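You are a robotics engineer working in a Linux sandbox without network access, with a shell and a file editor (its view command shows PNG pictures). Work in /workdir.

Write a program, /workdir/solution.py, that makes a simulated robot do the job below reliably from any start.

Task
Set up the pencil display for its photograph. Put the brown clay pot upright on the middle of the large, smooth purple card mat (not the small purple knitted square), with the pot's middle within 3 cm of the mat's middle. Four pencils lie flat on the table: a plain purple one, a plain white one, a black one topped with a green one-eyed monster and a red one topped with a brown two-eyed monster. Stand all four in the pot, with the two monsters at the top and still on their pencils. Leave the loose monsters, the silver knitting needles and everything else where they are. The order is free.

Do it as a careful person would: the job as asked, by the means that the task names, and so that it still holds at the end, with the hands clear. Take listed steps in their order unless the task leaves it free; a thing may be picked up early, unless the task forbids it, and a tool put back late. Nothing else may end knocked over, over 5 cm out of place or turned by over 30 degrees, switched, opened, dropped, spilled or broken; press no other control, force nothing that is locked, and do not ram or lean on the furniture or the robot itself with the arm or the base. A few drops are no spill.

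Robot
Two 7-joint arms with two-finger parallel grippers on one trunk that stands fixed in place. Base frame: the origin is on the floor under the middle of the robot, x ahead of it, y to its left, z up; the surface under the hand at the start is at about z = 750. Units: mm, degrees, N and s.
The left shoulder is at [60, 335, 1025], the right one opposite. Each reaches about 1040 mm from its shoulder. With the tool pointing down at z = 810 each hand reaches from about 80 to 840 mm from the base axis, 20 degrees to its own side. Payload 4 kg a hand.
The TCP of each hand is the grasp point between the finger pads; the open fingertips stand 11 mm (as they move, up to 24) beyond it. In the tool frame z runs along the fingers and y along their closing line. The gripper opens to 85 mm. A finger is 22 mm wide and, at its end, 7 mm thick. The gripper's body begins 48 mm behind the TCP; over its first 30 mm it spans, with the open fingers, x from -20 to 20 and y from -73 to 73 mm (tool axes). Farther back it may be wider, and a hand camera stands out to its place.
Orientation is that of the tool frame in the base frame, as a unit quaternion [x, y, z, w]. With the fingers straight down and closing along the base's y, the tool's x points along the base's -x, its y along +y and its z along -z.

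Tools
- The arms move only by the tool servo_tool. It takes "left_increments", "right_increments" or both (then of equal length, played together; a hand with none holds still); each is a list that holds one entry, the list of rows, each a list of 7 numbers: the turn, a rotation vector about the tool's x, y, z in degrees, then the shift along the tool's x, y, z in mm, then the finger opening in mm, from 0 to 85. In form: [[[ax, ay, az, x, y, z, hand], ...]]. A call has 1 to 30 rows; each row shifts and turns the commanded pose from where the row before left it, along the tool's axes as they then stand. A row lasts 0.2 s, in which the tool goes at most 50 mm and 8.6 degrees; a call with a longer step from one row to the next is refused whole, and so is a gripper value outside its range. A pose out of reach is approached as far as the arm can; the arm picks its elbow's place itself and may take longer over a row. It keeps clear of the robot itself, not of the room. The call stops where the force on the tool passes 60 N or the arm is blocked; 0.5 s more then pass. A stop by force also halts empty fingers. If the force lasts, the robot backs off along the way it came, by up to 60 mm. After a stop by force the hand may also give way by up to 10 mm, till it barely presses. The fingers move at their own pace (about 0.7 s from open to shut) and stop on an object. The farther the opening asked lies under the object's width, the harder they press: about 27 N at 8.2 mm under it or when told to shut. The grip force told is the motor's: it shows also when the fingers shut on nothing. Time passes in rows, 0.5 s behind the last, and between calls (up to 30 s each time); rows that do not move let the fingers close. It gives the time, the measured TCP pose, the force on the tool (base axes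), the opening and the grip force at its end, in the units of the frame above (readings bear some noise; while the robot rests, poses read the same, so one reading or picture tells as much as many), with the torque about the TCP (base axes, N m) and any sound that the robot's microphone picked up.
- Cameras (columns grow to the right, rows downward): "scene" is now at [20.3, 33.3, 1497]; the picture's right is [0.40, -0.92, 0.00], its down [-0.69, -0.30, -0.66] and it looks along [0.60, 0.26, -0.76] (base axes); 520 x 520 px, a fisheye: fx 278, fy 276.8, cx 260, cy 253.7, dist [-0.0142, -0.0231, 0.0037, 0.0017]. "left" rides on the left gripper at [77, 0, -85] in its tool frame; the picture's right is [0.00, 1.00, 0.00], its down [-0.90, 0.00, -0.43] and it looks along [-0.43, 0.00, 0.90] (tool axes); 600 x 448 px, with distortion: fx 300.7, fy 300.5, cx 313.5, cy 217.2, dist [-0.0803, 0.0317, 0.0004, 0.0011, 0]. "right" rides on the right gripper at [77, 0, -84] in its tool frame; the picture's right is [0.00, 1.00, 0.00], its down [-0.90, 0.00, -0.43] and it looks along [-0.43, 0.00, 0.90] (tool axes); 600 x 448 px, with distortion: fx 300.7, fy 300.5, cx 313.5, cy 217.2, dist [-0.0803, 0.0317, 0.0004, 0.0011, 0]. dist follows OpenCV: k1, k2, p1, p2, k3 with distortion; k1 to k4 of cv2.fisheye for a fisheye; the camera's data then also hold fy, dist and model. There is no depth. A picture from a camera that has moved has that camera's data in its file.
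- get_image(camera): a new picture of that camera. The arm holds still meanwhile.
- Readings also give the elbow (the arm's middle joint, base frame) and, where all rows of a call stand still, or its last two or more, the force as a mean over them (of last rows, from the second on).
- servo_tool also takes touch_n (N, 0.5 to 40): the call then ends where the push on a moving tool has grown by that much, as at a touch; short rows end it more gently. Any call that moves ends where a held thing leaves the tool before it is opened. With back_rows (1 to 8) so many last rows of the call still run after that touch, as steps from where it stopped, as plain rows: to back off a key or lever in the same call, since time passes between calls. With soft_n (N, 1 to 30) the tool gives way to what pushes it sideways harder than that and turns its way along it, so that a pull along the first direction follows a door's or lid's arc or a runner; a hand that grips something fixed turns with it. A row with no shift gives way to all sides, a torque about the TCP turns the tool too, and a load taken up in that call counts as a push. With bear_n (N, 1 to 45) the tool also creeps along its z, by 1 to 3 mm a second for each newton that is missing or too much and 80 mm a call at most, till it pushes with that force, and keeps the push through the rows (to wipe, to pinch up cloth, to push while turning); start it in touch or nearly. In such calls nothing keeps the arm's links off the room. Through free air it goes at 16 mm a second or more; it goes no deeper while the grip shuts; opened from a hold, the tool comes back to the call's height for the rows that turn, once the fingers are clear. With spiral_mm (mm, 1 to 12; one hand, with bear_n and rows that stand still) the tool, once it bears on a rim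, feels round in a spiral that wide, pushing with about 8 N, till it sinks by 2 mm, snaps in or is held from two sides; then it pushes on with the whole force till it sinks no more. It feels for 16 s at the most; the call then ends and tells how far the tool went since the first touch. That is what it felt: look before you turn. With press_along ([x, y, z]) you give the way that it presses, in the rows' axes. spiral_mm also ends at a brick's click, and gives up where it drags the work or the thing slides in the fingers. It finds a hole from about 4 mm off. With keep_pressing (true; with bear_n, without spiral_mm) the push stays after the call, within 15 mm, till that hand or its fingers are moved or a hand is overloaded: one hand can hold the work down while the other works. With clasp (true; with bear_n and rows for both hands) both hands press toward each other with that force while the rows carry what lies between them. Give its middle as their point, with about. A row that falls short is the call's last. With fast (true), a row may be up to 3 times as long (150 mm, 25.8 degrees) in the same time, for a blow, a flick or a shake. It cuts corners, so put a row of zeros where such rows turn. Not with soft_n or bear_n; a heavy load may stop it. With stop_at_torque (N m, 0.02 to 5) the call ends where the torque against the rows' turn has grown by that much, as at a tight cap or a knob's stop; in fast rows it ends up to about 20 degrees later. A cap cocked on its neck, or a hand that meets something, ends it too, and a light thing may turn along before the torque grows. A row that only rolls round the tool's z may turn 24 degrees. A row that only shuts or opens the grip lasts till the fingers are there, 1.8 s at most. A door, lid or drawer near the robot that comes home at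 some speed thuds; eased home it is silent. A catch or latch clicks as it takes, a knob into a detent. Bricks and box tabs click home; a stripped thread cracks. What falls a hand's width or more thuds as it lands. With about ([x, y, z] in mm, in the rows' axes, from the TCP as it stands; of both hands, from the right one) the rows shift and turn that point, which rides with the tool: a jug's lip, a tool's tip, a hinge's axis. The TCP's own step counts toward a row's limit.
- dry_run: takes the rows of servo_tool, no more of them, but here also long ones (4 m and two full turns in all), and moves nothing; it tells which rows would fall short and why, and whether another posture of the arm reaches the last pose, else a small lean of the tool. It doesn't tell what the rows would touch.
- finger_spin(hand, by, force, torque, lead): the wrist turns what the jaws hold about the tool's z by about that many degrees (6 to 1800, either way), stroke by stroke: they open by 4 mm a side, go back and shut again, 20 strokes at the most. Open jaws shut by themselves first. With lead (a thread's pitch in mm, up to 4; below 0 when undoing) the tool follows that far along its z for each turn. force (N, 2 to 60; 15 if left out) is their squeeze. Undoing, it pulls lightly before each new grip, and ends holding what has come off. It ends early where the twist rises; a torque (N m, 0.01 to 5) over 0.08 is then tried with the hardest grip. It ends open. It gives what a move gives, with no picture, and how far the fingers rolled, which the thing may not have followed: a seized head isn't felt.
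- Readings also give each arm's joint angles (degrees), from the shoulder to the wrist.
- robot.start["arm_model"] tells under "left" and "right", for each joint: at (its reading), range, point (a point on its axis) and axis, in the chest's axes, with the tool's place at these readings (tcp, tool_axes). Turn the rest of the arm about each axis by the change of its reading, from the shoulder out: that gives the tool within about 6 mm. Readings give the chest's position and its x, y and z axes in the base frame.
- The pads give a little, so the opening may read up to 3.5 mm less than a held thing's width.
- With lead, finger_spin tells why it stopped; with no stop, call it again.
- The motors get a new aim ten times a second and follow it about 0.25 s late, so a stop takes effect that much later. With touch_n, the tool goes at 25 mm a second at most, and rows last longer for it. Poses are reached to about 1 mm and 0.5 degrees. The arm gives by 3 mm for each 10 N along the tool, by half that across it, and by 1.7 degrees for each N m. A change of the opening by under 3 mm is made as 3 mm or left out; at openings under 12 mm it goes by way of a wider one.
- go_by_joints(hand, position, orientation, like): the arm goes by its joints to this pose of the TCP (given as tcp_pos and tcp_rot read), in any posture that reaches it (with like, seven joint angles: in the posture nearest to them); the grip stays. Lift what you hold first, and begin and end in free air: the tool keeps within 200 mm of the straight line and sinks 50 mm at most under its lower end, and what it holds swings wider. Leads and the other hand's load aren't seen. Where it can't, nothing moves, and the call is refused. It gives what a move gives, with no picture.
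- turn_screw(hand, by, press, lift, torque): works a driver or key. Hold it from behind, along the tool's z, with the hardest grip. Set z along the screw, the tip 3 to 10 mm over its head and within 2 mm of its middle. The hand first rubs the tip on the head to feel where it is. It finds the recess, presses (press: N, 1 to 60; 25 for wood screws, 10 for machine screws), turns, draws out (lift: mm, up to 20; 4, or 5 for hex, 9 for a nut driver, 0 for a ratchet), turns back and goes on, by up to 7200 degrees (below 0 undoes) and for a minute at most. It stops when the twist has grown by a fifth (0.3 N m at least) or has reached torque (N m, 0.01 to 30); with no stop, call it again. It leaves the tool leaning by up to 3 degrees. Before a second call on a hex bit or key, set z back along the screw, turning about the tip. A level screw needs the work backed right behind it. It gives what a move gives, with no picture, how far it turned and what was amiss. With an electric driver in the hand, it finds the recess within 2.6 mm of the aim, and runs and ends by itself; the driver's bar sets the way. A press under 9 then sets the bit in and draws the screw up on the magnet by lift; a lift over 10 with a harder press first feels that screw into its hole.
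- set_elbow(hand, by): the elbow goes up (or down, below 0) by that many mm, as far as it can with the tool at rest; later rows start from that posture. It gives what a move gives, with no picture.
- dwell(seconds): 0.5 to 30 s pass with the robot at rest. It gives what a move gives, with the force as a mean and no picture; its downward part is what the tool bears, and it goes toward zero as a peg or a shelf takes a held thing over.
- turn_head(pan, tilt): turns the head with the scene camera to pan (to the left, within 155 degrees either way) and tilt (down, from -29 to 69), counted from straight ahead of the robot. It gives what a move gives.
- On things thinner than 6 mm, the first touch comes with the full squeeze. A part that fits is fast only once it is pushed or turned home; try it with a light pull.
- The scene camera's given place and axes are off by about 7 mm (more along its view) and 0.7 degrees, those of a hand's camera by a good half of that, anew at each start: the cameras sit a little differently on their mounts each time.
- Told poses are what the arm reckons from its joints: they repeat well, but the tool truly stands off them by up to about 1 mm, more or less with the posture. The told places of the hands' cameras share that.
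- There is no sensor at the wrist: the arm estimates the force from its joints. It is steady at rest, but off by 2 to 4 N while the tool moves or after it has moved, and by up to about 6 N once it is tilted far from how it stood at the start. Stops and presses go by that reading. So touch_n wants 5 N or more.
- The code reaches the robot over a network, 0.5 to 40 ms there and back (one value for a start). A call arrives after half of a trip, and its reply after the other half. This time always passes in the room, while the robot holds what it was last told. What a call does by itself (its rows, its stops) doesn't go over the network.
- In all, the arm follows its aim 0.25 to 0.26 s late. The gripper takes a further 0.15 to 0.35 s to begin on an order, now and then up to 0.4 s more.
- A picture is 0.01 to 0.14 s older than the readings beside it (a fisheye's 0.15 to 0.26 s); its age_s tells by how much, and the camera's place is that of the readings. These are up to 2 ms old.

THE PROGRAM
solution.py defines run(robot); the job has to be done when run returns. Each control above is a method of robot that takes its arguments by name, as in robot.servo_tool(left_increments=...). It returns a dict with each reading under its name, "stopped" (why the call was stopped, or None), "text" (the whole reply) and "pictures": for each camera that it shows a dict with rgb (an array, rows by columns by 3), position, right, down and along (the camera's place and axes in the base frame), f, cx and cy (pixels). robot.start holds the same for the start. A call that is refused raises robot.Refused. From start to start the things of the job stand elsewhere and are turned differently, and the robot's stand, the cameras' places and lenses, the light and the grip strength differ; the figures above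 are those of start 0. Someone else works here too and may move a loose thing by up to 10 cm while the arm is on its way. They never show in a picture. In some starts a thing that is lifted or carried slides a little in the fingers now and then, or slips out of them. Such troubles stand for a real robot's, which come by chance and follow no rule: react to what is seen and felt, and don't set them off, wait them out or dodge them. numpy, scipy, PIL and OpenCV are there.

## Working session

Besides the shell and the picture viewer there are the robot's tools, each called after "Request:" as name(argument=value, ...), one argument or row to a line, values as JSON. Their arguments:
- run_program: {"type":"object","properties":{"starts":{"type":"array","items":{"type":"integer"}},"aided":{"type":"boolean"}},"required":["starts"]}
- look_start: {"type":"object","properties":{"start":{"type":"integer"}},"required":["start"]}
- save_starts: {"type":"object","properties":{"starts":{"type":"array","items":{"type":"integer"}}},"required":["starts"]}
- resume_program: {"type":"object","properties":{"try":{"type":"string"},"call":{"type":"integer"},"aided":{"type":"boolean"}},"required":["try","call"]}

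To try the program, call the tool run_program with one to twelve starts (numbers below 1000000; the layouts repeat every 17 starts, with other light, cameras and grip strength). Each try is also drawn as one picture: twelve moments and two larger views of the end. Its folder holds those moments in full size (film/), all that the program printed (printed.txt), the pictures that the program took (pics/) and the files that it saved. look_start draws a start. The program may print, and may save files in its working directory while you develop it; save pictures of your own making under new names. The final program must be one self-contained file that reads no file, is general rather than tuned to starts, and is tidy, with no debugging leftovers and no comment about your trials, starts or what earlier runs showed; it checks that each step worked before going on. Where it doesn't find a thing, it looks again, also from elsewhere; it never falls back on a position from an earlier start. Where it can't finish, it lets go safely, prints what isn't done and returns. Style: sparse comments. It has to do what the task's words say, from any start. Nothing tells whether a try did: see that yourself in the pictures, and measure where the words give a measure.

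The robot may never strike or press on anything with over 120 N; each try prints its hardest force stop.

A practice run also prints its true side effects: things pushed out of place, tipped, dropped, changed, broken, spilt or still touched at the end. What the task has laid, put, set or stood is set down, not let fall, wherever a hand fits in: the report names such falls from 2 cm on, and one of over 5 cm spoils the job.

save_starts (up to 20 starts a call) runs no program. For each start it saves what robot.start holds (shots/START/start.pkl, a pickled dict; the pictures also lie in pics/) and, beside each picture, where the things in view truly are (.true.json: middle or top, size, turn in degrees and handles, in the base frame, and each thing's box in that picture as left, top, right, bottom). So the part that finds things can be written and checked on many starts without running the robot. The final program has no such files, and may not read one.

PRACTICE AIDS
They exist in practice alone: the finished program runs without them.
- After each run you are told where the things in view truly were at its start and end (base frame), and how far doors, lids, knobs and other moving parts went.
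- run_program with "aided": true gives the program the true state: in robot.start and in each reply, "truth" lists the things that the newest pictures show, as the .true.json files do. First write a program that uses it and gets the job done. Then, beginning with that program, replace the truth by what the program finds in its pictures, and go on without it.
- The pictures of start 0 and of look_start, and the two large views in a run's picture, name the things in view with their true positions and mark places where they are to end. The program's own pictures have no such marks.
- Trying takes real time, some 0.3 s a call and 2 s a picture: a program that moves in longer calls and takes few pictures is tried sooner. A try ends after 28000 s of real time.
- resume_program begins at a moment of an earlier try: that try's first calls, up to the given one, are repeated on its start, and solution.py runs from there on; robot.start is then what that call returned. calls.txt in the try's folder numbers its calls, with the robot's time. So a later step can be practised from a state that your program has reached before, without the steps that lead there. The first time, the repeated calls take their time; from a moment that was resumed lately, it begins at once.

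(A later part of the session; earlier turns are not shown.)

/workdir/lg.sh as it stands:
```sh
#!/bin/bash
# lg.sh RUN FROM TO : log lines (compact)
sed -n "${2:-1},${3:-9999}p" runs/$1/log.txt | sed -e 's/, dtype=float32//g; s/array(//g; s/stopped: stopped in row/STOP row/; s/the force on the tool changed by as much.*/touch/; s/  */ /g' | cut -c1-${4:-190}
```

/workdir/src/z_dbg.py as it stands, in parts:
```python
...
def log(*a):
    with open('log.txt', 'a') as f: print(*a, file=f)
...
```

Request:
run_program(
  starts=[4,5,6,7,8,9,10,11,12,13],
  aided=true,
)

```text
start 4: the program ran to its end; ended at 323 s after 178 calls; force stops 0; side effects: none; picture: runs/011_start4/film.png
truly, at the start (base frame, mm): clay pot middle [702.0, -98.0, 783.0], turned -158.0 degrees; display mat middle [886.0, 0.0, 751.0], turned -90.0 degrees; blunt pencil middle [570.0, 115.0, 754.0], turned -90.0 degrees; clay pot top [702.0, -98.0, 755.0], turned -158.0 degrees; blunt pencil middle [490.0, -140.0, 754.0], turned -90.0 degrees; pencil middle [463.0, 36.0, 761.0], turned -14.0 degrees; pencil middle [359.0, -25.0, 759.0], turned -92.0 degrees; row counter button middle [610.0, 235.0, 774.0], slid to -0.0 (shut 0.0, open 4.0); yarn oddment middle [570.0, 300.0, 766.0], turned -90.0 degrees; row counter middle [620.0, 235.0, 761.0], turned -90.0 degrees; knitting mill crank middle [640.0, 431.0, 918.0], turned to 0.0 degrees (shut 0.0, open 360.0); yarn oddment middle [630.0, 312.0, 766.0], turned -40.0 degrees; three-eyed monster topper middle [588.0, -211.0, 771.0], turned -76.0 degrees; eyeless monster topper middle [585.0, -309.0, 766.0], turned -98.0 degrees; yarn oddment middle [690.0, 300.0, 766.0], turned 10.0 degrees; yarn strand middle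 [684.0, 145.0, 751.0]
truly, at the end (base frame, mm): clay pot middle [889.0, 0.0, 784.0], turned -158.0 degrees; display mat middle [886.0, 0.0, 751.0], turned -90.0 degrees; blunt pencil middle [899.0, 22.0, 822.0], turned -178.0 degrees; clay pot top [889.0, 0.0, 756.0], turned -158.0 degrees; pencil middle [902.0, -13.0, 813.0], turned 6.0 degrees; pencil middle [884.0, 24.0, 823.0], turned 125.0 degrees; needle ring middle [640.0, 545.0, 901.0], turned to 0.0 degrees (shut 0.0, open 360.0); yarn oddment middle [570.0, 300.0, 766.0], turned -90.0 degrees; eyeless monster topper middle [585.0, -309.0, 766.0], turned -98.0 degrees; knitted square middle [576.0, -434.0, 753.0], its own corners [[537.0, -381.0, 754.0], [544.0, -482.0, 753.0], [613.0, -487.0, 753.0], [606.0, -387.0, 753.0]], 100% lying open; yarn oddment middle [630.0, 312.0, 766.0], turned -40.0 degrees; three-eyed monster topper middle [588.0, -211.0, 771.0], turned -76.0 degrees; row counter middle [620.0, 235.0, 761.0], turned -90.0 degrees; knitted eye middle [560.0, -535.0, 764.0], turned -90.0 degrees; eyeless monster topper middle [679.0, -306.0, 766.0], turned -80.0 degrees; knitted eye middle [600.0, -535.0, 764.0], turned 60.0 degrees
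truly, parts that move: row counter button slides from 0 (shut) to 4 (open) mm: -0 at the start, -0 to -0 on the way, -0 at the end; knitting mill crank turns from 0 (shut) to 360 (open) degrees: 0 at the start, 0 to 0 on the way, 0 at the end; needle ring turns from 0 (shut) to 360 (open) degrees: 0 at the start, 0 to 0 on the way, 0 at the end; counter reset button slides from 0 (shut) to 4 (open) mm: -0 at the start, -0 to -0 on the way, -0 at the end
The display is set up.

start 5: the program ran to its end; ended at 766 s after 379 calls; force stops 0; side effects: none; picture: runs/011_start5/film.png
truly, at the start (base frame, mm): clay pot middle [547.0, -150.0, 783.0], turned -78.0 degrees; display mat middle [836.0, -50.0, 751.0], turned -90.0 degrees; blunt pencil middle [520.0, 65.0, 754.0], turned -90.0 degrees; clay pot top [547.0, -150.0, 755.0], turned -78.0 degrees; blunt pencil middle [440.0, -190.0, 754.0], turned -90.0 degrees; pencil middle [413.0, -14.0, 761.0], turned -14.0 degrees; pencil middle [309.0, -75.0, 759.0], turned -92.0 degrees; three-eyed monster topper middle [538.0, -261.0, 771.0], turned -76.0 degrees; eyeless monster topper middle [535.0, -359.0, 766.0], turned -98.0 degrees; shaggy monster topper middle [638.0, -285.0, 773.0], turned -110.0 degrees; eyeless monster topper middle [629.0, -356.0, 766.0], turned -80.0 degrees; row counter button middle [560.0, 185.0, 774.0], slid to -0.0 (shut 0.0, open 4.0); one-eyed monster topper middle [403.0, -76.0, 765.0], turned -14.0 degrees; knitting mill crank middle [590.0, 381.0, 918.0], turned to 0.0 degrees (shut 0.0, open 360.0); yarn oddment middle [520.0, 250.0, 766.0], turned -90.0 degrees; row counter middle [570.0, 185.0, 761.0], turned -90.0 degrees
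truly, at the end (base frame, mm): clay pot middle [834.0, -54.0, 784.0], turned -82.0 degrees; display mat middle [836.0, -50.0, 751.0], turned -90.0 degrees; blunt pencil middle [840.0, -31.0, 824.0], turned 152.0 degrees; clay pot top [834.0, -54.0, 756.0], turned -82.0 degrees; blunt pencil middle [850.0, -34.0, 824.0], turned -4.0 degrees; pencil middle [847.0, -67.0, 812.0], turned 13.0 degrees; pencil middle [823.0, -32.0, 823.0], turned 123.0 degrees; knitting mill crank middle [590.0, 381.0, 918.0], turned to 0.0 degrees (shut 0.0, open 360.0); needle ring middle [590.0, 495.0, 901.0], turned to 0.0 degrees (shut 0.0, open 360.0); eyeless monster topper middle [535.0, -359.0, 766.0], turned -98.0 degrees; yarn oddment middle [520.0, 250.0, 766.0], turned -90.0 degrees; three-eyed monster topper middle [538.0, -261.0, 771.0], turned -76.0 degrees; yarn oddment middle [580.0, 262.0, 766.0], turned -40.0 degrees; knitted square middle [526.0, -484.0, 753.0], its own corners [[487.0, -431.0, 754.0], [494.0, -532.0, 753.0], [563.0, -537.0, 753.0], [556.0, -437.0, 753.0]], 100% lying open; eyeless monster topper middle [629.0, -356.0, 766.0], turned -80.0 degrees; shaggy monster topper middle [638.0, -285.0, 773.0], turned -110.0 degrees
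truly, parts that move: row counter button slides from 0 (shut) to 4 (open) mm: -0 at the start, -0 to -0 on the way, -0 at the end; knitting mill crank turns from 0 (shut) to 360 (open) degrees: 0 at the start, 0 to 0 on the way, 0 at the end; needle ring turns from 0 (shut) to 360 (open) degrees: 0 at the start, 0 to 0 on the way, 0 at the end; counter reset button slides from 0 (shut) to 4 (open) mm: -0 at the start, -0 to -0 on the way, -0 at the end
Looking again: the white pencil is not seen in the fingers
Looking again: the right arm was stopped: stopped (right hand): the held thing left the tool; the commanded pose is now the measured one
Looking again: the white pencil is not seen in the fingers
Looking again: the white pencil is not seen in the fingers
Looking again: the white pencil is not seen in the fingers
The display is set up.

start 6: the program ran to its end; ended at 348 s after 203 calls; force stops 0; side effects: none; picture: runs/011_start6/film.png
truly, at the start (base frame, mm): clay pot middle [562.0, -28.0, 783.0], turned -128.0 degrees; display mat middle [836.0, 0.0, 751.0], turned -90.0 degrees; blunt pencil middle [520.0, 115.0, 754.0], turned -90.0 degrees; clay pot top [562.0, -28.0, 755.0], turned -128.0 degrees; blunt pencil middle [440.0, -140.0, 754.0], turned -90.0 degrees; pencil middle [413.0, 36.0, 761.0], turned -14.0 degrees; pencil middle [309.0, -25.0, 759.0], turned -92.0 degrees; three-eyed monster topper middle [538.0, -211.0, 771.0], turned -76.0 degrees; row counter button middle [560.0, 235.0, 774.0], slid to -0.0 (shut 0.0, open 4.0); eyeless monster topper middle [535.0, -309.0, 766.0], turned -98.0 degrees; shaggy monster topper middle [638.0, -235.0, 773.0], turned -110.0 degrees; row counter middle [570.0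, 235.0, 761.0], turned -90.0 degrees; eyeless monster topper middle [629.0, -306.0, 766.0], turned -80.0 degrees; yarn strand middle [634.0, 145.0, 751.0]; yarn oddment middle [520.0, 300.0, 766.0], turned -90.0 degrees; one-eyed monster topper middle [403.0, -26.0, 765.0], turned -14.0 degrees
truly, at the end (base frame, mm): clay pot middle [846.0, -17.0, 784.0], turned -147.0 degrees; display mat middle [836.0, -1.0, 751.0], turned -90.0 degrees; blunt pencil middle [847.0, 5.0, 818.0], turned 65.0 degrees; clay pot top [846.0, -17.0, 756.0], turned -147.0 degrees; blunt pencil middle [858.0, 1.0, 831.0], turned 175.0 degrees; pencil middle [858.0, -32.0, 813.0], turned -99.0 degrees; pencil middle [834.0, 4.0, 822.0], turned 150.0 degrees; knitting mill crank middle [590.0, 431.0, 918.0], turned to 0.0 degrees (shut 0.0, open 360.0); needle ring middle [590.0, 545.0, 901.0], turned to 0.0 degrees (shut 0.0, open 360.0); yarn oddment middle [520.0, 300.0, 766.0], turned -90.0 degrees; eyeless monster topper middle [535.0, -309.0, 766.0], turned -98.0 degrees; yarn oddment middle [580.0, 312.0, 766.0], turned -40.0 degrees; knitted square middle [526.0, -434.0, 753.0], its own corners [[487.0, -381.0, 754.0], [494.0, -482.0, 753.0], [563.0, -487.0, 753.0], [556.0, -387.0, 753.0]], 100% lying open; three-eyed monster topper middle [538.0, -211.0, 771.0], turned -76.0 degrees; row counter middle [570.0, 235.0, 761.0], turned -90.0 degrees; eyeless monster topper middle [629.0, -306.0, 766.0], turned -80.0 degrees
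truly, parts that move: row counter button slides from 0 (shut) to 4 (open) mm: -0 at the start, -0 to -0 on the way, -0 at the end; knitting mill crank turns from 0 (shut) to 360 (open) degrees: 0 at the start, 0 to 0 on the way, 0 at the end; needle ring turns from 0 (shut) to 360 (open) degrees: 0 at the start, 0 to 0 on the way, 0 at the end; counter reset button slides from 0 (shut) to 4 (open) mm: -0 at the start, -0 to -0 on the way, -0 at the end
Looking again: the purple pencil is not in the fingers
The display is set up.

start 7: the program ran to its end; ended at 804 s after 455 calls; force stops 0; side effects: none; picture: runs/011_start7/film.png
truly, at the start (base frame, mm): clay pot middle [587.0, -112.0, 783.0], turned -22.0 degrees; display mat middle [836.0, 0.0, 751.0], turned -90.0 degrees; blunt pencil middle [520.0, 115.0, 754.0], turned -90.0 degrees; clay pot top [587.0, -112.0, 755.0], turned -22.0 degrees; blunt pencil middle [440.0, -140.0, 754.0], turned -90.0 degrees; pencil middle [413.0, 36.0, 761.0], turned -14.0 degrees; pencil middle [309.0, -25.0, 759.0], turned -92.0 degrees; row counter button middle [560.0, 235.0, 774.0], slid to -0.0 (shut 0.0, open 4.0); row counter middle [570.0, 235.0, 761.0], turned -90.0 degrees; three-eyed monster topper middle [538.0, -211.0, 771.0], turned -76.0 degrees; eyeless monster topper middle [535.0, -309.0, 766.0], turned -98.0 degrees; yarn strand middle [634.0, 145.0, 751.0]; yarn oddment middle [520.0, 300.0, 766.0], turned -90.0 degrees; yarn oddment middle [580.0, 312.0, 766.0], turned -40.0 degrees; shaggy monster topper middle [638.0, -235.0, 773.0], turned -110.0 degrees; eyeless monster topper middle [629.0, -306.0, 766.0], turned -80.0 degrees
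truly, at the end (base frame, mm): clay pot middle [833.0, -16.0, 784.0], turned -47.0 degrees; display mat middle [832.0, -14.0, 751.0], turned -90.0 degrees; blunt pencil middle [840.0, 7.0, 821.0], turned -54.0 degrees; clay pot top [833.0, -16.0, 756.0], turned -47.0 degrees; blunt pencil middle [858.0, -8.0, 825.0], turned -52.0 degrees; pencil middle [829.0, -39.0, 820.0], turned -32.0 degrees; pencil middle [823.0, 8.0, 824.0], turned 146.0 degrees; knitting mill crank middle [590.0, 431.0, 918.0], turned to 0.0 degrees (shut 0.0, open 360.0); needle ring middle [590.0, 545.0, 901.0], turned to 0.0 degrees (shut 0.0, open 360.0); yarn oddment middle [520.0, 300.0, 766.0], turned -90.0 degrees; eyeless monster topper middle [535.0, -309.0, 766.0], turned -98.0 degrees; yarn oddment middle [580.0, 312.0, 766.0], turned -40.0 degrees; knitted square middle [526.0, -434.0, 753.0], its own corners [[487.0, -381.0, 754.0], [494.0, -482.0, 753.0], [563.0, -487.0, 753.0], [556.0, -387.0, 753.0]], 100% lying open; three-eyed monster topper middle [538.0, -211.0, 771.0], turned -76.0 degrees; row counter middle [570.0, 235.0, 761.0], turned -90.0 degrees; eyeless monster topper middle [629.0, -306.0, 766.0], turned -80.0 degrees
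truly, parts that move: row counter button slides from 0 (shut) to 4 (open) mm: -0 at the start, -0 to -0 on the way, -0 at the end; knitting mill crank turns from 0 (shut) to 360 (open) degrees: 0 at the start, 0 to 0 on the way, 0 at the end; needle ring turns from 0 (shut) to 360 (open) degrees: 0 at the start, 0 to 0 on the way, 0 at the end
Looking again: the right arm was stopped: stopped (right hand): the held thing left the tool; the commanded pose is now the measured one
Looking again: the white pencil is no longer where it was
Looking again: the black pencil is not seen in the fingers
Looking again: the black pencil is no longer where it was
Looking again: the black pencil is no longer where it was
Looking again: the black pencil is no longer where it was
Not done: the black pencil is not in the pot

start 8: the program ran to its end; ended at 322 s after 184 calls; force stops 0; side effects: none; picture: runs/011_start8/film.png
truly, at the start (base frame, mm): clay pot middle [559.0, -34.0, 783.0], turned -158.0 degrees; display mat middle [836.0, 0.0, 751.0], turned -90.0 degrees; blunt pencil middle [520.0, 115.0, 754.0], turned -90.0 degrees; clay pot top [559.0, -34.0, 755.0], turned -158.0 degrees; blunt pencil middle [440.0, -140.0, 754.0], turned -90.0 degrees; pencil middle [413.0, 36.0, 761.0], turned -14.0 degrees; pencil middle [309.0, -25.0, 759.0], turned -92.0 degrees; three-eyed monster topper middle [538.0, -211.0, 771.0], turned -76.0 degrees; row counter button middle [560.0, 235.0, 774.0], slid to -0.0 (shut 0.0, open 4.0); eyeless monster topper middle [535.0, -309.0, 766.0], turned -98.0 degrees; shaggy monster topper middle [638.0, -235.0, 773.0], turned -110.0 degrees; row counter middle [570.0, 235.0, 761.0], turned -90.0 degrees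; eyeless monster topper middle [629.0, -306.0, 766.0], turned -80.0 degrees; yarn oddment middle [520.0, 300.0, 766.0], turned -90.0 degrees; yarn oddment middle [580.0, 312.0, 766.0], turned -40.0 degrees; knitting mill crank middle [590.0, 431.0, 918.0], turned to 0.0 degrees (shut 0.0, open 360.0)
truly, at the end (base frame, mm): clay pot middle [838.0, -1.0, 784.0], turned -158.0 degrees; display mat middle [836.0, 0.0, 751.0], turned -90.0 degrees; blunt pencil middle [848.0, 21.0, 824.0], turned 125.0 degrees; clay pot top [838.0, -1.0, 756.0], turned -158.0 degrees; blunt pencil middle [856.0, 17.0, 824.0], turned 168.0 degrees; pencil middle [853.0, -12.0, 812.0], turned 22.0 degrees; pencil middle [832.0, 23.0, 823.0], turned 95.0 degrees; knitting mill crank middle [590.0, 431.0, 918.0], turned to 0.0 degrees (shut 0.0, open 360.0); needle ring middle [590.0, 545.0, 901.0], turned to 0.0 degrees (shut 0.0, open 360.0); yarn oddment middle [520.0, 300.0, 766.0], turned -90.0 degrees; eyeless monster topper middle [535.0, -309.0, 766.0], turned -98.0 degrees; yarn oddment middle [580.0, 312.0, 766.0], turned -40.0 degrees; knitted square middle [526.0, -434.0, 753.0], its own corners [[487.0, -381.0, 754.0], [494.0, -482.0, 753.0], [563.0, -487.0, 753.0], [556.0, -387.0, 753.0]], 100% lying open; three-eyed monster topper middle [538.0, -211.0, 771.0], turned -76.0 degrees; row counter middle [570.0, 235.0, 761.0], turned -90.0 degrees; eyeless monster topper middle [629.0, -306.0, 766.0], turned -80.0 degrees
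truly, parts that move: row counter button slides from 0 (shut) to 4 (open) mm: -0 at the start, -0 to -0 on the way, -0 at the end; knitting mill crank turns from 0 (shut) to 360 (open) degrees: 0 at the start, 0 to 0 on the way, 0 at the end; needle ring turns from 0 (shut) to 360 (open) degrees: 0 at the start, 0 to 0 on the way, 0 at the end; counter reset button slides from 0 (shut) to 4 (open) mm: -0 at the start, -0 to -0 on the way, -0 at the end
The display is set up.

start 9: the program ran to its end; ended at 313 s after 181 calls; force stops 0; side effects: none; picture: runs/011_start9/film.png
truly, at the start (base frame, mm): clay pot middle [546.0, -133.0, 783.0], turned 163.0 degrees; display mat middle [836.0, -50.0, 751.0], turned -90.0 degrees; blunt pencil middle [520.0, 65.0, 754.0], turned -90.0 degrees; clay pot top [546.0, -133.0, 755.0], turned 163.0 degrees; blunt pencil middle [440.0, -190.0, 754.0], turned -90.0 degrees; pencil middle [413.0, -14.0, 761.0], turned -14.0 degrees; pencil middle [309.0, -75.0, 759.0], turned -92.0 degrees; eyeless monster topper middle [535.0, -359.0, 766.0], turned -98.0 degrees; three-eyed monster topper middle [538.0, -261.0, 771.0], turned -76.0 degrees; row counter button middle [560.0, 185.0, 774.0], slid to -0.0 (shut 0.0, open 4.0); one-eyed monster topper middle [403.0, -76.0, 765.0], turned -14.0 degrees; row counter middle [570.0, 185.0, 761.0], turned -90.0 degrees; yarn oddment middle [520.0, 250.0, 766.0], turned -90.0 degrees; eyeless monster topper middle [629.0, -356.0, 766.0], turned -80.0 degrees; shaggy monster topper middle [638.0, -285.0, 773.0], turned -110.0 degrees; yarn strand middle [634.0, 95.0, 751.0]
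truly, at the end (base frame, mm): clay pot middle [834.0, -49.0, 784.0], turned 163.0 degrees; display mat middle [836.0, -50.0, 751.0], turned -90.0 degrees; blunt pencil middle [848.0, -30.0, 822.0], turned -152.0 degrees; clay pot top [834.0, -49.0, 756.0], turned 163.0 degrees; blunt pencil middle [855.0, -36.0, 824.0], turned -18.0 degrees; pencil middle [846.0, -63.0, 813.0], turned 6.0 degrees; pencil middle [829.0, -24.0, 823.0], turned 137.0 degrees; knitting mill crank middle [590.0, 381.0, 918.0], turned to 0.0 degrees (shut 0.0, open 360.0); needle ring middle [590.0, 495.0, 901.0], turned to 0.0 degrees (shut 0.0, open 360.0); eyeless monster topper middle [535.0, -359.0, 766.0], turned -98.0 degrees; yarn oddment middle [520.0, 250.0, 766.0], turned -90.0 degrees; three-eyed monster topper middle [538.0, -261.0, 771.0], turned -76.0 degrees; yarn oddment middle [580.0, 262.0, 766.0], turned -40.0 degrees; knitted square middle [526.0, -484.0, 753.0], its own corners [[487.0, -431.0, 754.0], [494.0, -532.0, 753.0], [563.0, -537.0, 753.0], [556.0, -437.0, 753.0]], 100% lying open; eyeless monster topper middle [629.0, -356.0, 766.0], turned -80.0 degrees; shaggy monster topper middle [638.0, -285.0, 773.0], turned -110.0 degrees
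truly, parts that move: row counter button slides from 0 (shut) to 4 (open) mm: -0 at the start, -0 to -0 on the way, -0 at the end; knitting mill crank turns from 0 (shut) to 360 (open) degrees: 0 at the start, 0 to 0 on the way, 0 at the end; needle ring turns from 0 (shut) to 360 (open) degrees: 0 at the start, 0 to 0 on the way, 0 at the end; counter reset button slides from 0 (shut) to 4 (open) mm: -0 at the start, -0 to -0 on the way, -0 at the end
The display is set up.

start 10: the program ran to its end; ended at 353 s after 206 calls; force stops 0; side effects: none; picture: runs/011_start10/film.png
truly, at the start (base frame, mm): clay pot middle [625.0, -92.0, 783.0], turned 49.0 degrees; display mat middle [836.0, 0.0, 751.0], turned -90.0 degrees; blunt pencil middle [520.0, 115.0, 754.0], turned -90.0 degrees; clay pot top [625.0, -92.0, 755.0], turned 49.0 degrees; blunt pencil middle [440.0, -140.0, 754.0], turned -90.0 degrees; pencil middle [413.0, 36.0, 761.0], turned -14.0 degrees; pencil middle [309.0, -25.0, 759.0], turned -92.0 degrees; eyeless monster topper middle [535.0, -309.0, 766.0], turned -98.0 degrees; three-eyed monster topper middle [538.0, -211.0, 771.0], turned -76.0 degrees; eyeless monster topper middle [629.0, -306.0, 766.0], turned -80.0 degrees; shaggy monster topper middle [638.0, -235.0, 773.0], turned -110.0 degrees; row counter button middle [560.0, 235.0, 774.0], slid to -0.0 (shut 0.0, open 4.0); knitting mill crank middle [590.0, 431.0, 918.0], turned to 0.0 degrees (shut 0.0, open 360.0); knitted square middle [526.0, -434.0, 753.0], its own corners [[487.0, -381.0, 754.0], [494.0, -482.0, 753.0], [563.0, -487.0, 753.0], [556.0, -387.0, 753.0]], 100% lying open; row counter middle [570.0, 235.0, 761.0], turned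 -90.0 degrees; yarn oddment middle [520.0, 300.0, 766.0], turned -90.0 degrees
truly, at the end (base frame, mm): clay pot middle [839.0, -1.0, 784.0], turned 43.0 degrees; display mat middle [836.0, 0.0, 751.0], turned -90.0 degrees; blunt pencil middle [849.0, 21.0, 822.0], turned -119.0 degrees; clay pot top [839.0, -1.0, 756.0], turned 43.0 degrees; blunt pencil middle [858.0, 16.0, 823.0], turned -75.0 degrees; pencil middle [852.0, -16.0, 815.0], turned -81.0 degrees; pencil middle [838.0, 20.0, 825.0], turned 127.0 degrees; knitting mill crank middle [590.0, 431.0, 918.0], turned to 0.0 degrees (shut 0.0, open 360.0); needle ring middle [590.0, 545.0, 901.0], turned to 0.0 degrees (shut 0.0, open 360.0); yarn oddment middle [520.0, 300.0, 766.0], turned -90.0 degrees; eyeless monster topper middle [535.0, -309.0, 766.0], turned -98.0 degrees; yarn oddment middle [580.0, 312.0, 766.0], turned -40.0 degrees; knitted square middle [526.0, -434.0, 753.0], its own corners [[487.0, -381.0, 754.0], [494.0, -482.0, 753.0], [563.0, -487.0, 753.0], [556.0, -387.0, 753.0]], 100% lying open; three-eyed monster topper middle [538.0, -211.0, 771.0], turned -76.0 degrees; row counter middle [570.0, 235.0, 761.0], turned -90.0 degrees; eyeless monster topper middle [629.0, -306.0, 766.0], turned -80.0 degrees
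truly, parts that move: row counter button slides from 0 (shut) to 4 (open) mm: -0 at the start, -0 to -0 on the way, -0 at the end; knitting mill crank turns from 0 (shut) to 360 (open) degrees: 0 at the start, 0 to 0 on the way, 0 at the end; needle ring turns from 0 (shut) to 360 (open) degrees: 0 at the start, 0 to 0 on the way, 0 at the end
Looking again: the right arm was stopped: stopped (right hand): the held thing left the tool; the commanded pose is now the measured one
The display is set up.

start 11: the program ran to its end; ended at 405 s after 226 calls; force stops 0; side effects: none; picture: runs/011_start11/film.png
truly, at the start (base frame, mm): clay pot middle [653.0, -11.0, 783.0], turned 73.0 degrees; display mat middle [836.0, 50.0, 751.0], turned -90.0 degrees; blunt pencil middle [520.0, 165.0, 754.0], turned -90.0 degrees; clay pot top [653.0, -11.0, 755.0], turned 73.0 degrees; blunt pencil middle [440.0, -90.0, 754.0], turned -90.0 degrees; pencil middle [413.0, 86.0, 761.0], turned -14.0 degrees; pencil middle [309.0, 25.0, 759.0], turned -92.0 degrees; knitting mill crank middle [590.0, 481.0, 918.0], turned to 0.0 degrees (shut 0.0, open 360.0); row counter button middle [560.0, 285.0, 774.0], slid to -0.0 (shut 0.0, open 4.0); row counter middle [570.0, 285.0, 761.0], turned -90.0 degrees; yarn oddment middle [520.0, 350.0, 766.0], turned -90.0 degrees; yarn oddment middle [580.0, 362.0, 766.0], turned -40.0 degrees; yarn oddment middle [640.0, 350.0, 766.0], turned 10.0 degrees; yarn strand middle [634.0, 195.0, 751.0]; three-eyed monster topper middle [538.0, -161.0, 771.0], turned -76.0 degrees; eyeless monster topper middle [535.0, -259.0, 766.0], turned -98.0 degrees
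truly, at the end (base frame, mm): clay pot middle [836.0, 47.0, 784.0], turned 73.0 degrees; display mat middle [836.0, 50.0, 751.0], turned -90.0 degrees; blunt pencil middle [852.0, 64.0, 821.0], turned -134.0 degrees; clay pot top [836.0, 47.0, 756.0], turned 73.0 degrees; blunt pencil middle [861.0, 51.0, 825.0], turned 157.0 degrees; pencil middle [839.0, 30.0, 812.0], turned 48.0 degrees; pencil middle [834.0, 72.0, 822.0], turned 126.0 degrees; knitting mill crank middle [590.0, 481.0, 918.0], turned to 0.0 degrees (shut 0.0, open 360.0); yarn oddment middle [520.0, 350.0, 766.0], turned -90.0 degrees; eyeless monster topper middle [535.0, -259.0, 766.0], turned -98.0 degrees; knitted square middle [526.0, -384.0, 753.0], its own corners [[487.0, -331.0, 754.0], [494.0, -432.0, 753.0], [563.0, -437.0, 753.0], [556.0, -337.0, 753.0]], 100% lying open; needle ring middle [590.0, 595.0, 901.0], turned to 0.0 degrees (shut 0.0, open 360.0); yarn oddment middle [580.0, 362.0, 766.0], turned -40.0 degrees; row counter middle [570.0, 285.0, 761.0], turned -90.0 degrees; knitted eye middle [510.0, -485.0, 764.0], turned -90.0 degrees; knitted eye middle [550.0, -485.0, 764.0], turned 60.0 degrees
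truly, parts that move: knitting mill crank turns from 0 (shut) to 360 (open) degrees: 0 at the start, 0 to 0 on the way, 0 at the end; row counter button slides from 0 (shut) to 4 (open) mm: -0 at the start, -0 to -0 on the way, -0 at the end; needle ring turns from 0 (shut) to 360 (open) degrees: 0 at the start, 0 to 0 on the way, 0 at the end; counter reset button slides from 0 (shut) to 4 (open) mm: -0 at the start, -0 to -0 on the way, -0 at the end
Looking again: the white pencil is not seen in the fingers
The display is set up.

start 12: the program ran to its end; ended at 318 s after 182 calls; force stops 0; side effects: none; picture: runs/011_start12/film.png
truly, at the start (base frame, mm): clay pot middle [613.0, 7.0, 783.0], turned 139.0 degrees; display mat middle [836.0, 0.0, 751.0], turned -90.0 degrees; blunt pencil middle [520.0, 115.0, 754.0], turned -90.0 degrees; clay pot top [613.0, 7.0, 755.0], turned 139.0 degrees; blunt pencil middle [440.0, -140.0, 754.0], turned -90.0 degrees; pencil middle [413.0, 36.0, 761.0], turned -14.0 degrees; pencil middle [309.0, -25.0, 759.0], turned -92.0 degrees; knitting mill crank middle [590.0, 431.0, 918.0], turned to 0.0 degrees (shut 0.0, open 360.0); three-eyed monster topper middle [538.0, -211.0, 771.0], turned -76.0 degrees; eyeless monster topper middle [535.0, -309.0, 766.0], turned -98.0 degrees; row counter button middle [560.0, 235.0, 774.0], slid to -0.0 (shut 0.0, open 4.0); yarn oddment middle [520.0, 300.0, 766.0], turned -90.0 degrees; row counter middle [570.0, 235.0, 761.0], turned -90.0 degrees; yarn oddment middle [580.0, 312.0, 766.0], turned -40.0 degrees; shaggy monster topper middle [638.0, -235.0, 773.0], turned -110.0 degrees; eyeless monster topper middle [629.0, -306.0, 766.0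], turned -80.0 degrees
truly, at the end (base frame, mm): clay pot middle [836.0, 2.0, 784.0], turned 139.0 degrees; display mat middle [836.0, 0.0, 751.0], turned -90.0 degrees; blunt pencil middle [850.0, 22.0, 824.0], turned 171.0 degrees; clay pot top [836.0, 2.0, 756.0], turned 139.0 degrees; blunt pencil middle [857.0, 17.0, 824.0], turned -122.0 degrees; pencil middle [849.0, -11.0, 813.0], turned 17.0 degrees; pencil middle [826.0, 25.0, 822.0], turned 139.0 degrees; knitting mill crank middle [590.0, 431.0, 918.0], turned to 0.0 degrees (shut 0.0, open 360.0); counter reset button middle [513.0, 524.0, 913.0], slid to -0.0 (shut 0.0, open 4.0); needle ring middle [590.0, 545.0, 901.0], turned to 0.0 degrees (shut 0.0, open 360.0); yarn oddment middle [520.0, 300.0, 766.0], turned -90.0 degrees; eyeless monster topper middle [535.0, -309.0, 766.0], turned -98.0 degrees; yarn oddment middle [580.0, 312.0, 766.0], turned -40.0 degrees; knitted square middle [526.0, -434.0, 753.0], its own corners [[487.0, -381.0, 754.0], [494.0, -482.0, 753.0], [563.0, -487.0, 753.0], [556.0, -387.0, 753.0]], 100% lying open; three-eyed monster topper middle [538.0, -211.0, 771.0], turned -76.0 degrees; row counter middle [570.0, 235.0, 761.0], turned -90.0 degrees
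truly, parts that move: knitting mill crank turns from 0 (shut) to 360 (open) degrees: 0 at the start, 0 to 0 on the way, 0 at the end; row counter button slides from 0 (shut) to 4 (open) mm: -0 at the start, -0 to -0 on the way, -0 at the end; counter reset button slides from 0 (shut) to 4 (open) mm: -0 at the start, -0 to -0 on the way, -0 at the end; needle ring turns from 0 (shut) to 360 (open) degrees: 0 at the start, 0 to 0 on the way, 0 at the end
The display is set up.

start 13: the program ran to its end; ended at 315 s after 181 calls; force stops 0; side effects: none; picture: runs/011_start13/film.png
truly, at the start (base frame, mm): clay pot middle [542.0, -69.0, 783.0], turned 137.0 degrees; display mat middle [836.0, 0.0, 751.0], turned -90.0 degrees; blunt pencil middle [520.0, 115.0, 754.0], turned -90.0 degrees; clay pot top [542.0, -69.0, 755.0], turned 137.0 degrees; blunt pencil middle [440.0, -140.0, 754.0], turned -90.0 degrees; pencil middle [413.0, 36.0, 761.0], turned -14.0 degrees; pencil middle [309.0, -25.0, 759.0], turned -92.0 degrees; row counter button middle [560.0, 235.0, 774.0], slid to -0.0 (shut 0.0, open 4.0); row counter middle [570.0, 235.0, 761.0], turned -90.0 degrees; three-eyed monster topper middle [538.0, -211.0, 771.0], turned -76.0 degrees; yarn oddment middle [520.0, 300.0, 766.0], turned -90.0 degrees; yarn strand middle [634.0, 145.0, 751.0]; eyeless monster topper middle [535.0, -309.0, 766.0], turned -98.0 degrees; yarn oddment middle [580.0, 312.0, 766.0], turned -40.0 degrees; knitting mill crank middle [590.0, 431.0, 918.0], turned to 0.0 degrees (shut 0.0, open 360.0); shaggy monster topper middle [638.0, -235.0, 773.0], turned -110.0 degrees
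truly, at the end (base frame, mm): clay pot middle [841.0, 2.0, 784.0], turned 138.0 degrees; display mat middle [836.0, 0.0, 751.0], turned -90.0 degrees; blunt pencil middle [857.0, 19.0, 823.0], turned -130.0 degrees; clay pot top [841.0, 2.0, 756.0], turned 138.0 degrees; blunt pencil middle [863.0, 13.0, 823.0], turned -75.0 degrees; pencil middle [852.0, -13.0, 813.0], turned 0.0 degrees; pencil middle [834.0, 25.0, 822.0], turned 120.0 degrees; knitting mill crank middle [590.0, 431.0, 918.0], turned to 0.0 degrees (shut 0.0, open 360.0); needle ring middle [590.0, 545.0, 901.0], turned to 0.0 degrees (shut 0.0, open 360.0); yarn oddment middle [520.0, 300.0, 766.0], turned -90.0 degrees; eyeless monster topper middle [535.0, -309.0, 766.0], turned -98.0 degrees; yarn oddment middle [580.0, 312.0, 766.0], turned -40.0 degrees; knitted square middle [526.0, -434.0, 753.0], its own corners [[487.0, -381.0, 754.0], [494.0, -482.0, 753.0], [563.0, -487.0, 753.0], [556.0, -387.0, 753.0]], 100% lying open; three-eyed monster topper middle [538.0, -211.0, 771.0], turned -76.0 degrees; row counter middle [570.0, 235.0, 761.0], turned -90.0 degrees; eyeless monster topper middle [629.0, -306.0, 766.0], turned -80.0 degrees
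truly, parts that move: row counter button slides from 0 (shut) to 4 (open) mm: -0 at the start, -0 to -0 on the way, -0 at the end; knitting mill crank turns from 0 (shut) to 360 (open) degrees: 0 at the start, 0 to 0 on the way, 0 at the end; needle ring turns from 0 (shut) to 360 (open) degrees: 0 at the start, 0 to 0 on the way, 0 at the end; counter reset button slides from 0 (shut) to 4 (open) mm: -0 at the start, -0 to -0 on the way, -0 at the end
The display is set up.
```

```bash
cd /workdir && python sm.py 011
```

```text
011_start4    t323  we:45/29/z827 pe:66/29/z822 bk:-45/33/z813 rd:102/34/z823 | 
011_start5    t766  we:51/33/z824 pe:75/26/z824 bk:-45/35/z812 rd:117/34/z823 | 65:lay | 73:white pencil is not seen in the fingers | 95:right arm was stopped: stopped (right hand): the | 98:MOVE white [557 -50 754]>[618 -33 754] | 125:slip white [-79.5   0.   33.2] [ 1.   0.  -0.1] True | 135:lay | 143:white pencil is not seen in the fingers | 170:lay | 178:white pencil is not seen in the fingers | 206:slip white [-91.1   0.   55.1] [ 1.   0.  -0.3] True | 215:lay | 223:white pencil is not seen in the fingers | 328:slip black [-78.9   0.    7.8] [1.  0.  0.1] True
011_start6    t348  we:56/35/z831 pe:87/35/z818 bk:-51/33/z813 rd:120/33/z822 | 14:MOVE pot [562 -28 783]>[ 585 -112  783] | 96:stopped in row 10 (left hand): the held thing left the tool; the com | 97:purple pencil is not in the fingers | 172:MOVE pot [837   2 784]>[846 -17 784]
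011_start7    t804  we:18/32/z825 pe:73/31/z821 bk:-100/50/z820 rd:113/34/z824 | 14:MOVE pot [ 587 -112  783]>[515 -61 783] | 67:right arm was stopped: stopped (right hand): the | 70:MOVE white [ 440 -140  754]>[ 591 -102  754] | 74:white pencil is no longer where it was | 189:MOVE pot [835   3 784]>[844 -19 784] | 239:lay | 247:black pencil is not seen in the fingers | 288:MOVE pot [844 -18 784]>[842 -48 784] | 344:black pencil is no longer where it was | 365:black pencil is no longer where it was | 386:black pencil is no longer where it was | 412:MOVE pot [833 -15 784]>[865  17 784] | 415:slip red [-103.6    0.    17.1] [ 1.   0.  -0.1] True
011_start8    t322  we:45/33/z824 pe:66/26/z824 bk:-36/34/z812 rd:104/34/z823 | 177:slip red [-99.9   0.   -6.9] [1.  0.  0.2] True
011_start9    t312  we:32/33/z824 pe:54/29/z822 bk:-49/33/z813 rd:101/34/z823 | 
011_start10    t353  we:42/35/z823 pe:66/29/z822 bk:-49/30/z815 rd:93/30/z825 | 14:MOVE pot [625 -92 783]>[ 581 -136  783] | 63:right arm was stopped: stopped (right hand): the | 66:MOVE white [ 440 -140  754]>[567 -48 754]
011_start11    t405  we:9/31/z825 pe:47/31/z821 bk:-80/35/z812 rd:95/34/z822 | 64:lay | 68:white pencil is not seen in the fingers
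011_start12    t318  we:36/33/z824 pe:55/27/z824 bk:-45/34/z813 rd:113/35/z822 | 
011_start13    t315  we:27/34/z823 pe:47/28/z823 bk:-54/34/z813 rd:107/34/z822 | 
```

```bash
cd /workdir && cp -r src bak/v2; ./lg.sh 011_start6 140 180 | sed 's/red([^ ]*//' | grep -v "descend\|plan cost" ; echo; ./lg.sh 011_start7 160 250 | sed 's/red([^ ]*//' | grep -v "descend\|plan cost"
```

```text
> move_pencil black t218 cpu9
 t227 left travel [413. 19. 899.] 2 [ 16. 36. -39. 94. 26. 59. 32.] dq2 far116
 look 42 reach_pencil left t227 pot(837,2,784)/0 white(861,7,822)/35 purple(855,15,820)/32 black(413,36,761)/82 
 STOP row 5 (left hand): touch
 touch [-0.1 0.8 -0.5]
 held ([-78.7, -0. , 23.4]), [ 1. , 0. , -0.1])) 6.7
> stand left black t241 cpu9
 insertion [ 0 5 10] [2.9 1.3 0. ]
 t250 left travel [734. -12. 937.] 4 [ 21. 55. -33. 93. -50. -62. 69.] dq4 far22
 look 46 see_held right t250 pot(837,2,784)/0 white(861,7,822)/35 purple(855,15,820)/32 black(742,-7,921)/23 
 see_held ([ 1.5, -0.5, -4. ]), 0.81, 1.0, 0.68)
 drift [-0.5 0.5 0. ]
 helderr black [-5.3 -0.2 -0.5] tilt-0 held [-74.5 0. 24.3] [ 1. 0. -0.2] False
 look 47 see_held right t255 pot(837,2,784)/0 white(861,7,822)/35 purple(855,15,820)/32 black(853,-26,912)/23 
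 see_held ([ 3. , -3.5, 1. ]), 0.63, 0.99, 0.45)
 drift [0. 0.5 0. ]
 helderr black [-4.3 -0.3 2.3] tilt1 held [-75.5 0. 25. ] [ 1. 0. -0.2] False
 look 48 see_held right t258 pot(837,2,784)/0 white(861,7,822)/35 purple(855,15,820)/32 black(852,-26,864)/23 
 see_held ([-0.5, 2.5, -4. ]), 0.47, 0.87, 0.29)
 drift [-0.5 0.5 0. ]
 helderr black [-8.3 0.2 0.6] tilt1 held [-71.2 0. 25.9] [ 1. 0. -0.2] False
> withdraw left black t264 cpu10
> inspect t269 cpu10
 t276 left travel [658. 176. 949.] 3 [-25. 42. -25. 103. -80. 37. -47.] dq1 far228
 look 49 sight_pot left t276 pot(846,-17,784)/0 white(868,-10,830)/36 purple(847,5,819)/34 black(857,-32,813)/33 
 look 50 sight_pot right t276 pot(846,-17,784)/0 white(868,-10,830)/36 purple(847,5,819)/34 black(857,-32,813)/33 
 pot [ 9.3 -18.5 0. ] [[ 10.5, -20. , 0. ]), [ 9.5, -18. , 0. ])]
 standing? white ([-13., -5., 15., 4., 0.]), 0.26, [ 8., 95.]), [0, 0]))
 standing? black ([ 2., 15., 12., -18., 4.]), 1.01, [100., 100.]), [100., 80.]))
 standing? purple ([ -5. , -21.5, 0. , 20. , 0. ]), 0.73, [100., 97.]), [0, 0]))
 = mat [836.8 1.3 750. ] pot [846.9 -16.6 750. ] [('white', 18, 26), ('black', -73, 30), ('purple', 83, 35)]
> move_pencil red t276 cpu11

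 look 46 reach_pencil left t253 pot(835,3,784)/0 white(859,12,822)/35 purple(853,18,820)/33 black(413,36,761)/82 
 STOP row 5 (left hand): touch
 touch [ 1.4 0.5 -0.7]
 held ([-78.7, -0. , 22.9]), [ 1. , 0. , -0.1])) 6.8
> stand left black t267 cpu11
 insertion [ 0 5 10] [2.3 1.3 0. ]
 t276 left travel [732. -12. 937.] 4 [ 21. 55. -33. 94. -50. -63. 68.] dq4 far21
 look 50 see_held right t276 pot(835,3,784)/0 white(859,12,822)/35 purple(853,18,820)/33 black(741,-6,921)/23 
 see_held ([ 2. , -0.5, -4. ]), 0.8, 0.99, 0.68)
 drift [-2. -2. 0.]
 helderr black [-4.7 -0.8 0.2] tilt-0 held [-74.4 0. 24.4] [ 1. 0. -0.2] False
 look 51 see_held right t282 pot(835,3,784)/0 white(859,12,822)/35 purple(853,18,820)/33 black(850,-27,914)/23 
 see_held ([-1. , 1.5, 8. ]), 0.69, 0.89, 0.64)
 drift [-2. -2. 0.]
 helderr black [ 2.9 -0.4 -2.6] tilt-1 held [-82.3 0. 25.8] [ 1. 0. -0.2] False
 look 52 see_held right t284 pot(835,3,784)/0 white(859,12,822)/35 purple(853,18,820)/33 black(851,-27,871)/23 
 see_held ([ 0. , -0.5, -6. ]), 0.57, 1.0, 0.37)
 drift [-2. -2. 0.]
 helderr black [-3.6 -0.1 -1.2] tilt-1 held [-76.4 0. 24.4] [ 1. 0. -0.2] False
> withdraw left black t290 cpu11
> inspect t295 cpu11
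 t303 left travel [657. 177. 949.] 3 [-26. 42. -26. 104. -80. 36. -46.] dq1 far228
 look 53 sight_pot left t303 pot(844,-19,784)/0 white(869,-21,822)/35 purple(830,3,824)/34 black(811,-74,798)/118 
 look 54 sight_pot right t303 pot(844,-19,784)/0 white(869,-21,822)/35 purple(830,3,824)/34 black(811,-74,798)/118 
 pot [ 8.3 -20.2 0. ] [[ 9. , -20.5, 0. ]), [ 6. , -22.5, 0. ])]
 standing? black ([ -5. , -21.5, -6. , 21. , -4. ]), -0.1, [36., -4.]), [0., 0.]))
 standing? purple ([ -7. , -21.5, -12. , 17. , 4. ]), 0.6, [78., 95.]), [0, 0]))
 standing? white ([-20., -7., 22., -4., 0.]), 0.54, [62., 96.]), [0, 0]))
 t310 left travel [591. 52. 949.] 2 [ 4. 35. -37. 126. -30. -44. -145.] dq1 far96
 look 55 inspect left t310 pot(844,-19,784)/0 white(869,-21,822)/35 purple(830,3,824)/34 black(811,-74,798)/118 
 standing? black ([ 20., -10., -17., 12., 0.]), -0.08, [-6., -1., 58.]), [0., 0., 0.]))
 t317 right travel [ 612. -109. 949.] 3 [ -26. 42. -51. 123. 2. -26. -144.] dq5 far3
 look 56 inspect right t317 pot(844,-19,784)/0 white(869,-21,822)/35 purple(830,3,824)/34 black(811,-74,798)/118 
 standing? black ([ 20., -10., -17., 12., 0.]), -0.14, [-6., -1., 58., -5.]), [0., 0., 0., 0.]))
 = mat [835.8 2.4 750. ] pot [843.2 -17.9 750. ] [('purple', 97, 33), ('white', 4, 35)]
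> move_pencil black t317 cpu12
 t325 left travel [ 342. 40. 1041.] 3 [ 26. 11. -33. 98. 18. 67. -64.] dq1 far124
 look 57 overview left t325 pot(844,-19,784)/0 white(869,-21,822)/35 purple(830,3,824)/34 black(811,-74,798)/118 
 t327 left travel [ 562. 40. 1041.] 1 [ 17. 34. -31. 66. 26. 76. -47.] dq1 far25
 look 58 overview left t327 pot(844,-19,784)/0 white(869,-21,822)/35 purple(830,3,824)/34 black(811,-74,798)/118 
 t331 left travel [ 620. 40. 1026.] 2 [ 15. 30. -38. 92. 68. 50. -85.] dq1 far28
 look 59 overview left t331 pot(844,-19,784)/0 white(869,-21,822)/35 purple(830,3,824)/34 black(811,-74,798)/118 
 t343 right travel [788. -99. 896.] 4 [ 2. 56. -38. 63. -131. -44. -34.] dq1 far20
 look 60 reach_pencil right t343 pot(844,-19,784)/0 white(869,-21,822)/35 purple(830,3,824)/34 black(811,-74,798)/118 
 t349 right travel [802. -82. 899.] 4 [ 12. 70. -40. 20. -143. -79. 3.] dq4 far42
 look 61 reach_pencil right t349 pot(844,-19,784)/0 white(869,-21,822)/35 purple(830,3,824)/34 black(811,-74,798)/118 
 STOP row 5 (right hand): touch
 touch [ 0.3 -0.3 1.4]
 held ([-60.7, 0. , 42.7]), [ 0.9, -0. , -0.4])) 4.4
> stand right black t362 cpu13
 insertion [20 5 0] [1.8 0. 0. ]
 goal near other arm -47.365900834930606
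 goal near other arm -47.38319847115733
 goal near other arm -47.283191483264275
 t368 left travel [ 430. 340. 1090.] 2 [-28. 10. -32. 89. 5. 83. -4.] dq5 far378
 t377 right travel [743. -42. 931.] 3 [ 6. 47. -36. 93. -66. -32. 52.] dq3 far274
 t383 left travel [657. 177. 949.] 2 [-25. 42. -25. 103. -80. 37. -46.] dq1 far103
 look 65 see_held left t383 pot(844,-18,784)/0 white(869,-21,822)/35 purple(830,4,824)/34 black(725,-45,943)/55 
 see_held ([ 1. , -2.5, -4. ]), 0.18, 0.02, 0.5)
 t389 left travel [608. 106. 949.] 2 [ -26. 43. -54. 124. -8. -30. -137.] dq2 far47
 look 66 see_held left t389 pot(844,-18,784)/0 white(869,-21,822)/35 purple(830,4,824)/34 black(725,-45,943)/55 
 see_held ([ -9.5, -5.5, -16. ]), 0.16, 0.0, 0.18)
> lay_down right black t389 cpu14
 goal near other arm -25.906240906048033
 goal near other arm -25.906240906036324
 goal near other arm -25.90624090604946
 t398 left travel [ 430. 340. 1090.] 2 [-34. 11. -39. 89. 7. 83. -6.] dq2 far274
 t406 right travel [500. -60. 908.] 4 [ 19. 49. -35. 66. 29. 87. 7.] dq1 far169
 STOP row 19 (right hand): touch
TROUBLE the black pencil is not seen in the fingers
> move_pencil black t421 cpu15
 t425 left travel [ 342. 40. 1041.] 1 [ 25. 12. -34. 98. 18. 67. -64.] dq1 far22
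```

```bash
cd /workdir && cat > st_h.py <<'E'
import sys,glob,re,numpy as np
from collections import defaultdict
np.set_printoptions(precision=1,suppress=True,linewidth=200)
R=defaultdict(list); P=defaultdict(list)
for d in sorted(glob.glob(f'runs/{sys.argv[1]}_*')):
    k=0
    for l in open(d+'/log.txt'):
        nums=lambda s:[float(x) for x in re.findall(r'-?\d+\.?\d*',s)]
        if l.startswith('   held '): prior=nums(l); k=0
        if 'helderr' in l:
            c=l.split()[1]; n=nums(l); R[c,min(k,2)].append(n[:4])
            if k==0: P[c].append([n[4]+n[0]-prior[0], n[4]+n[0]])
            k+=1
for k in sorted(R): a=np.array(R[k]); print(k,len(a),np.median(a,0),a.min(0),a.max(0))
for k in P: print(k,np.array(P[k]).T)
E
python st_h.py 011; ./lg.sh 011_start5 55 66 | sed 's/purple([^ ]* black([^ ]* red([^ ]*//'; ./lg.sh 011_start5 118 135 | sed 's/purple([^ ]* black([^ ]* red([^ ]*//';  ./lg.sh 011_start11 55 66 | sed 's/purple([^ ]* black([^ ]* red([^ ]*//'
```

```text
('black', 0) 11 [-3.5 -0.1 -0.1  0. ] [-5.3 -1.3 -0.6 -1. ] [-2.2  0.6  0.9  1. ]
('black', 1) 11 [-3.1 -0.2 -0.7  0. ] [-5.  -1.3 -2.6 -2. ] [2.9 0.7 2.3 1. ]
('black', 2) 12 [-2.9 -0.6 -0.1 -0.5] [-12.3  -1.5  -1.9  -2. ] [4.3 0.9 1.9 1. ]
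('purple', 0) 10 [ 0.8 -0.2  0.1  0. ] [-0.4 -1.2 -1.5  0. ] [1.8 0.5 0.6 0. ]
('purple', 1) 10 [ 0.1 -0.2 -0.2  0. ] [-3.8 -1.5 -1.8  0. ] [1.7 0.7 0.4 1. ]
('purple', 2) 10 [ 0.4 -0.2 -0.6  0. ] [-5.  -1.5 -1.3 -0. ] [4.8 0.6 0.8 1. ]
('red', 0) 10 [-2.5 -0.2 -0.1  0. ] [-3.2 -1.3 -2.1 -1. ] [2.1 0.9 0.7 1. ]
('red', 1) 10 [-2.2 -0.2  0.2  0. ] [-5.1 -1.5 -3.7 -0. ] [2.8 1.6 1.2 1. ]
('red', 2) 16 [-1.1 -0.1 -0.4  0. ] [-4.1 -1.2 -4.9 -1. ] [2.1 1.5 1.  1. ]
('white', 0) 12 [ 0.  -0.1 -1.   0. ] [ -3.9  -1.1 -20.3  -1. ] [12.6  1.   0.4 12. ]
('white', 1) 10 [ 5.5 -0.1  0.2  0. ] [-0.6 -0.9 -3.  -1. ] [10.8  0.7  2.1  1. ]
('white', 2) 10 [3.2 0.1 0.2 0. ] [-0.6 -0.7 -3.  -1. ] [8.9 0.9 2.1 2. ]
white [[  -1.2    2.6    0.1    1.7    0.5    0.2    2.1   -0.9    0.4   -1.1   -0.9    0.3]
 [ -91.3  -87.4  -99.6  -98.5  -99.5  -80.3  -87.8  -81.7  -99.9  -81.9 -100.8  -99.7]]
purple [[ -0.8  -0.2  -1.8  -0.4  -0.6  -0.2  -0.4   0.9  -1.4   0.8]
 [-95.3 -94.6 -96.4 -95.  -95.3 -95.2 -85.5 -94.7 -96.2 -93.9]]
black [[ -2.2  -1.2  -2.2  -3.2  -2.3  -2.5  -1.1  -0.4  -4.6  -3.9  -2.3]
 [-81.8 -80.4 -81.6 -82.4 -81.5 -81.7 -79.8 -79.1 -65.8 -83.2 -80.6]]
red [[  -5.    -2.1   -3.8   -2.1   -2.1   -1.9   -2.8   -4.8   -2.5   -3.3]
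 [-104.  -102.  -103.4 -101.8 -100.8 -101.3 -102.  -104.  -101.6 -102.7]]
 descend 0 (0.66, 0.95, 0.95) [0. 0. 0.]
 held ([-99.8, 0. , 19.9]), [ 1., -0., 0.])) 8.1
> stand right white t95 cpu4
 insertion [ 0 5 20] [0. 0. 0.]
 plan cost 0.0 best 0.0
 t102 right travel [755. -88. 959.] 3 [ -7. 48. -38. 104. -16. -36. 34.] dq2 far101
 look 22 see_held left t102 pot(834,-54,784)/0 white(765,-82,933)/24 
 see_held ([0.5, 0. , 0. ]), 0.01, 0.27, 0.82)
 t110 left travel [610. 50. 949.] 2 [ -11. 40. -44. 122. -8. -32. -145.] dq2 far45
 look 23 see_held left t110 pot(834,-54,784)/0 white(765,-83,934)/24 
 see_held ([-2.5, -3. , -3. ]), -0.03, 0.22, 0.77)
> lay_down right white t110 cpu5
 t234 right travel [739. -59. 942.] 4 [ 10. 49. -32. 103. -41. -50. 48.] dq4 far272
 t240 left travel [659. 121. 949.] 3 [-23. 44. -33. 104. -85. 27. -43.] dq1 far53
 look 36 see_held left t240 pot(834,-54,784)/0 white(754,-57,934)/24 
 see_held ([ 0., -3., -1.]), 0.07, 0.34, 0.82)
 t248 left travel [610. 50. 949.] 3 [ -11. 40. -44. 122. -10. -32. -144.] dq4 far-2
 look 37 see_held left t248 pot(834,-54,784)/0 white(754,-57,934)/24 
 see_held ([7., 3., 0.]), 0.12, 0.4, 0.82)
 drift [ 1. -1. 0.]
 helderr white [-0.8 0.7 -6.1] tilt7 held [-79.5 0. 33.2] [ 1. 0. -0.1] True
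 insertion [ 0 9 20] [0. 0. 0.]
 plan cost 0.8 best 0.8
 t253 right travel [746. -86. 945.] 4 [ -7. 47. -40. 101. -33. -27. 49.] dq4 far41
 t260 left travel [659. 121. 949.] 2 [-22. 43. -32. 104. -84. 29. -45.] dq1 far96
 look 38 see_held left t260 pot(834,-54,784)/0 white(759,-81,936)/31 
 see_held ([-14. , -0.5, 12. ]), 0.02, 0.3, 0.82)
 t266 left travel [610. 50. 949.] 2 [ -11. 40. -44. 122. -9. -32. -144.] dq3 far41
 look 39 see_held left t266 pot(834,-54,784)/0 white(759,-81,936)/31 
 see_held ([-8. , -7.5, 0. ]), -0.0, 0.27, 0.77)
 held ([-100. , 0. , 20.6]), [ 1., -0., -0.])) 8.0
> stand right white t102 cpu5
 insertion [ 0 5 20] [0. 0. 0.]
 plan cost 0.0 best 0.0
 t110 right travel [756. 15. 960.] 3 [ 8. 50. -35. 95. -33. -37. 44.] dq3 far103
 look 19 see_held left t110 pot(834,48,784)/0 white(767,21,934)/24 
 see_held ([ 8. , 6.5, -5. ]), -0.0, 0.27, 0.92)
 t116 left travel [606. 152. 949.] 2 [ -34. 43. -54. 126. 3. -26. -142.] dq3 far50
 look 20 see_held left t116 pot(834,48,784)/0 white(767,21,934)/24 
 see_held ([-0.5, 12. , -5. ]), -0.03, 0.25, 0.98)
> lay_down right white t116 cpu5
 plan cost 0.2 best 0.2
```

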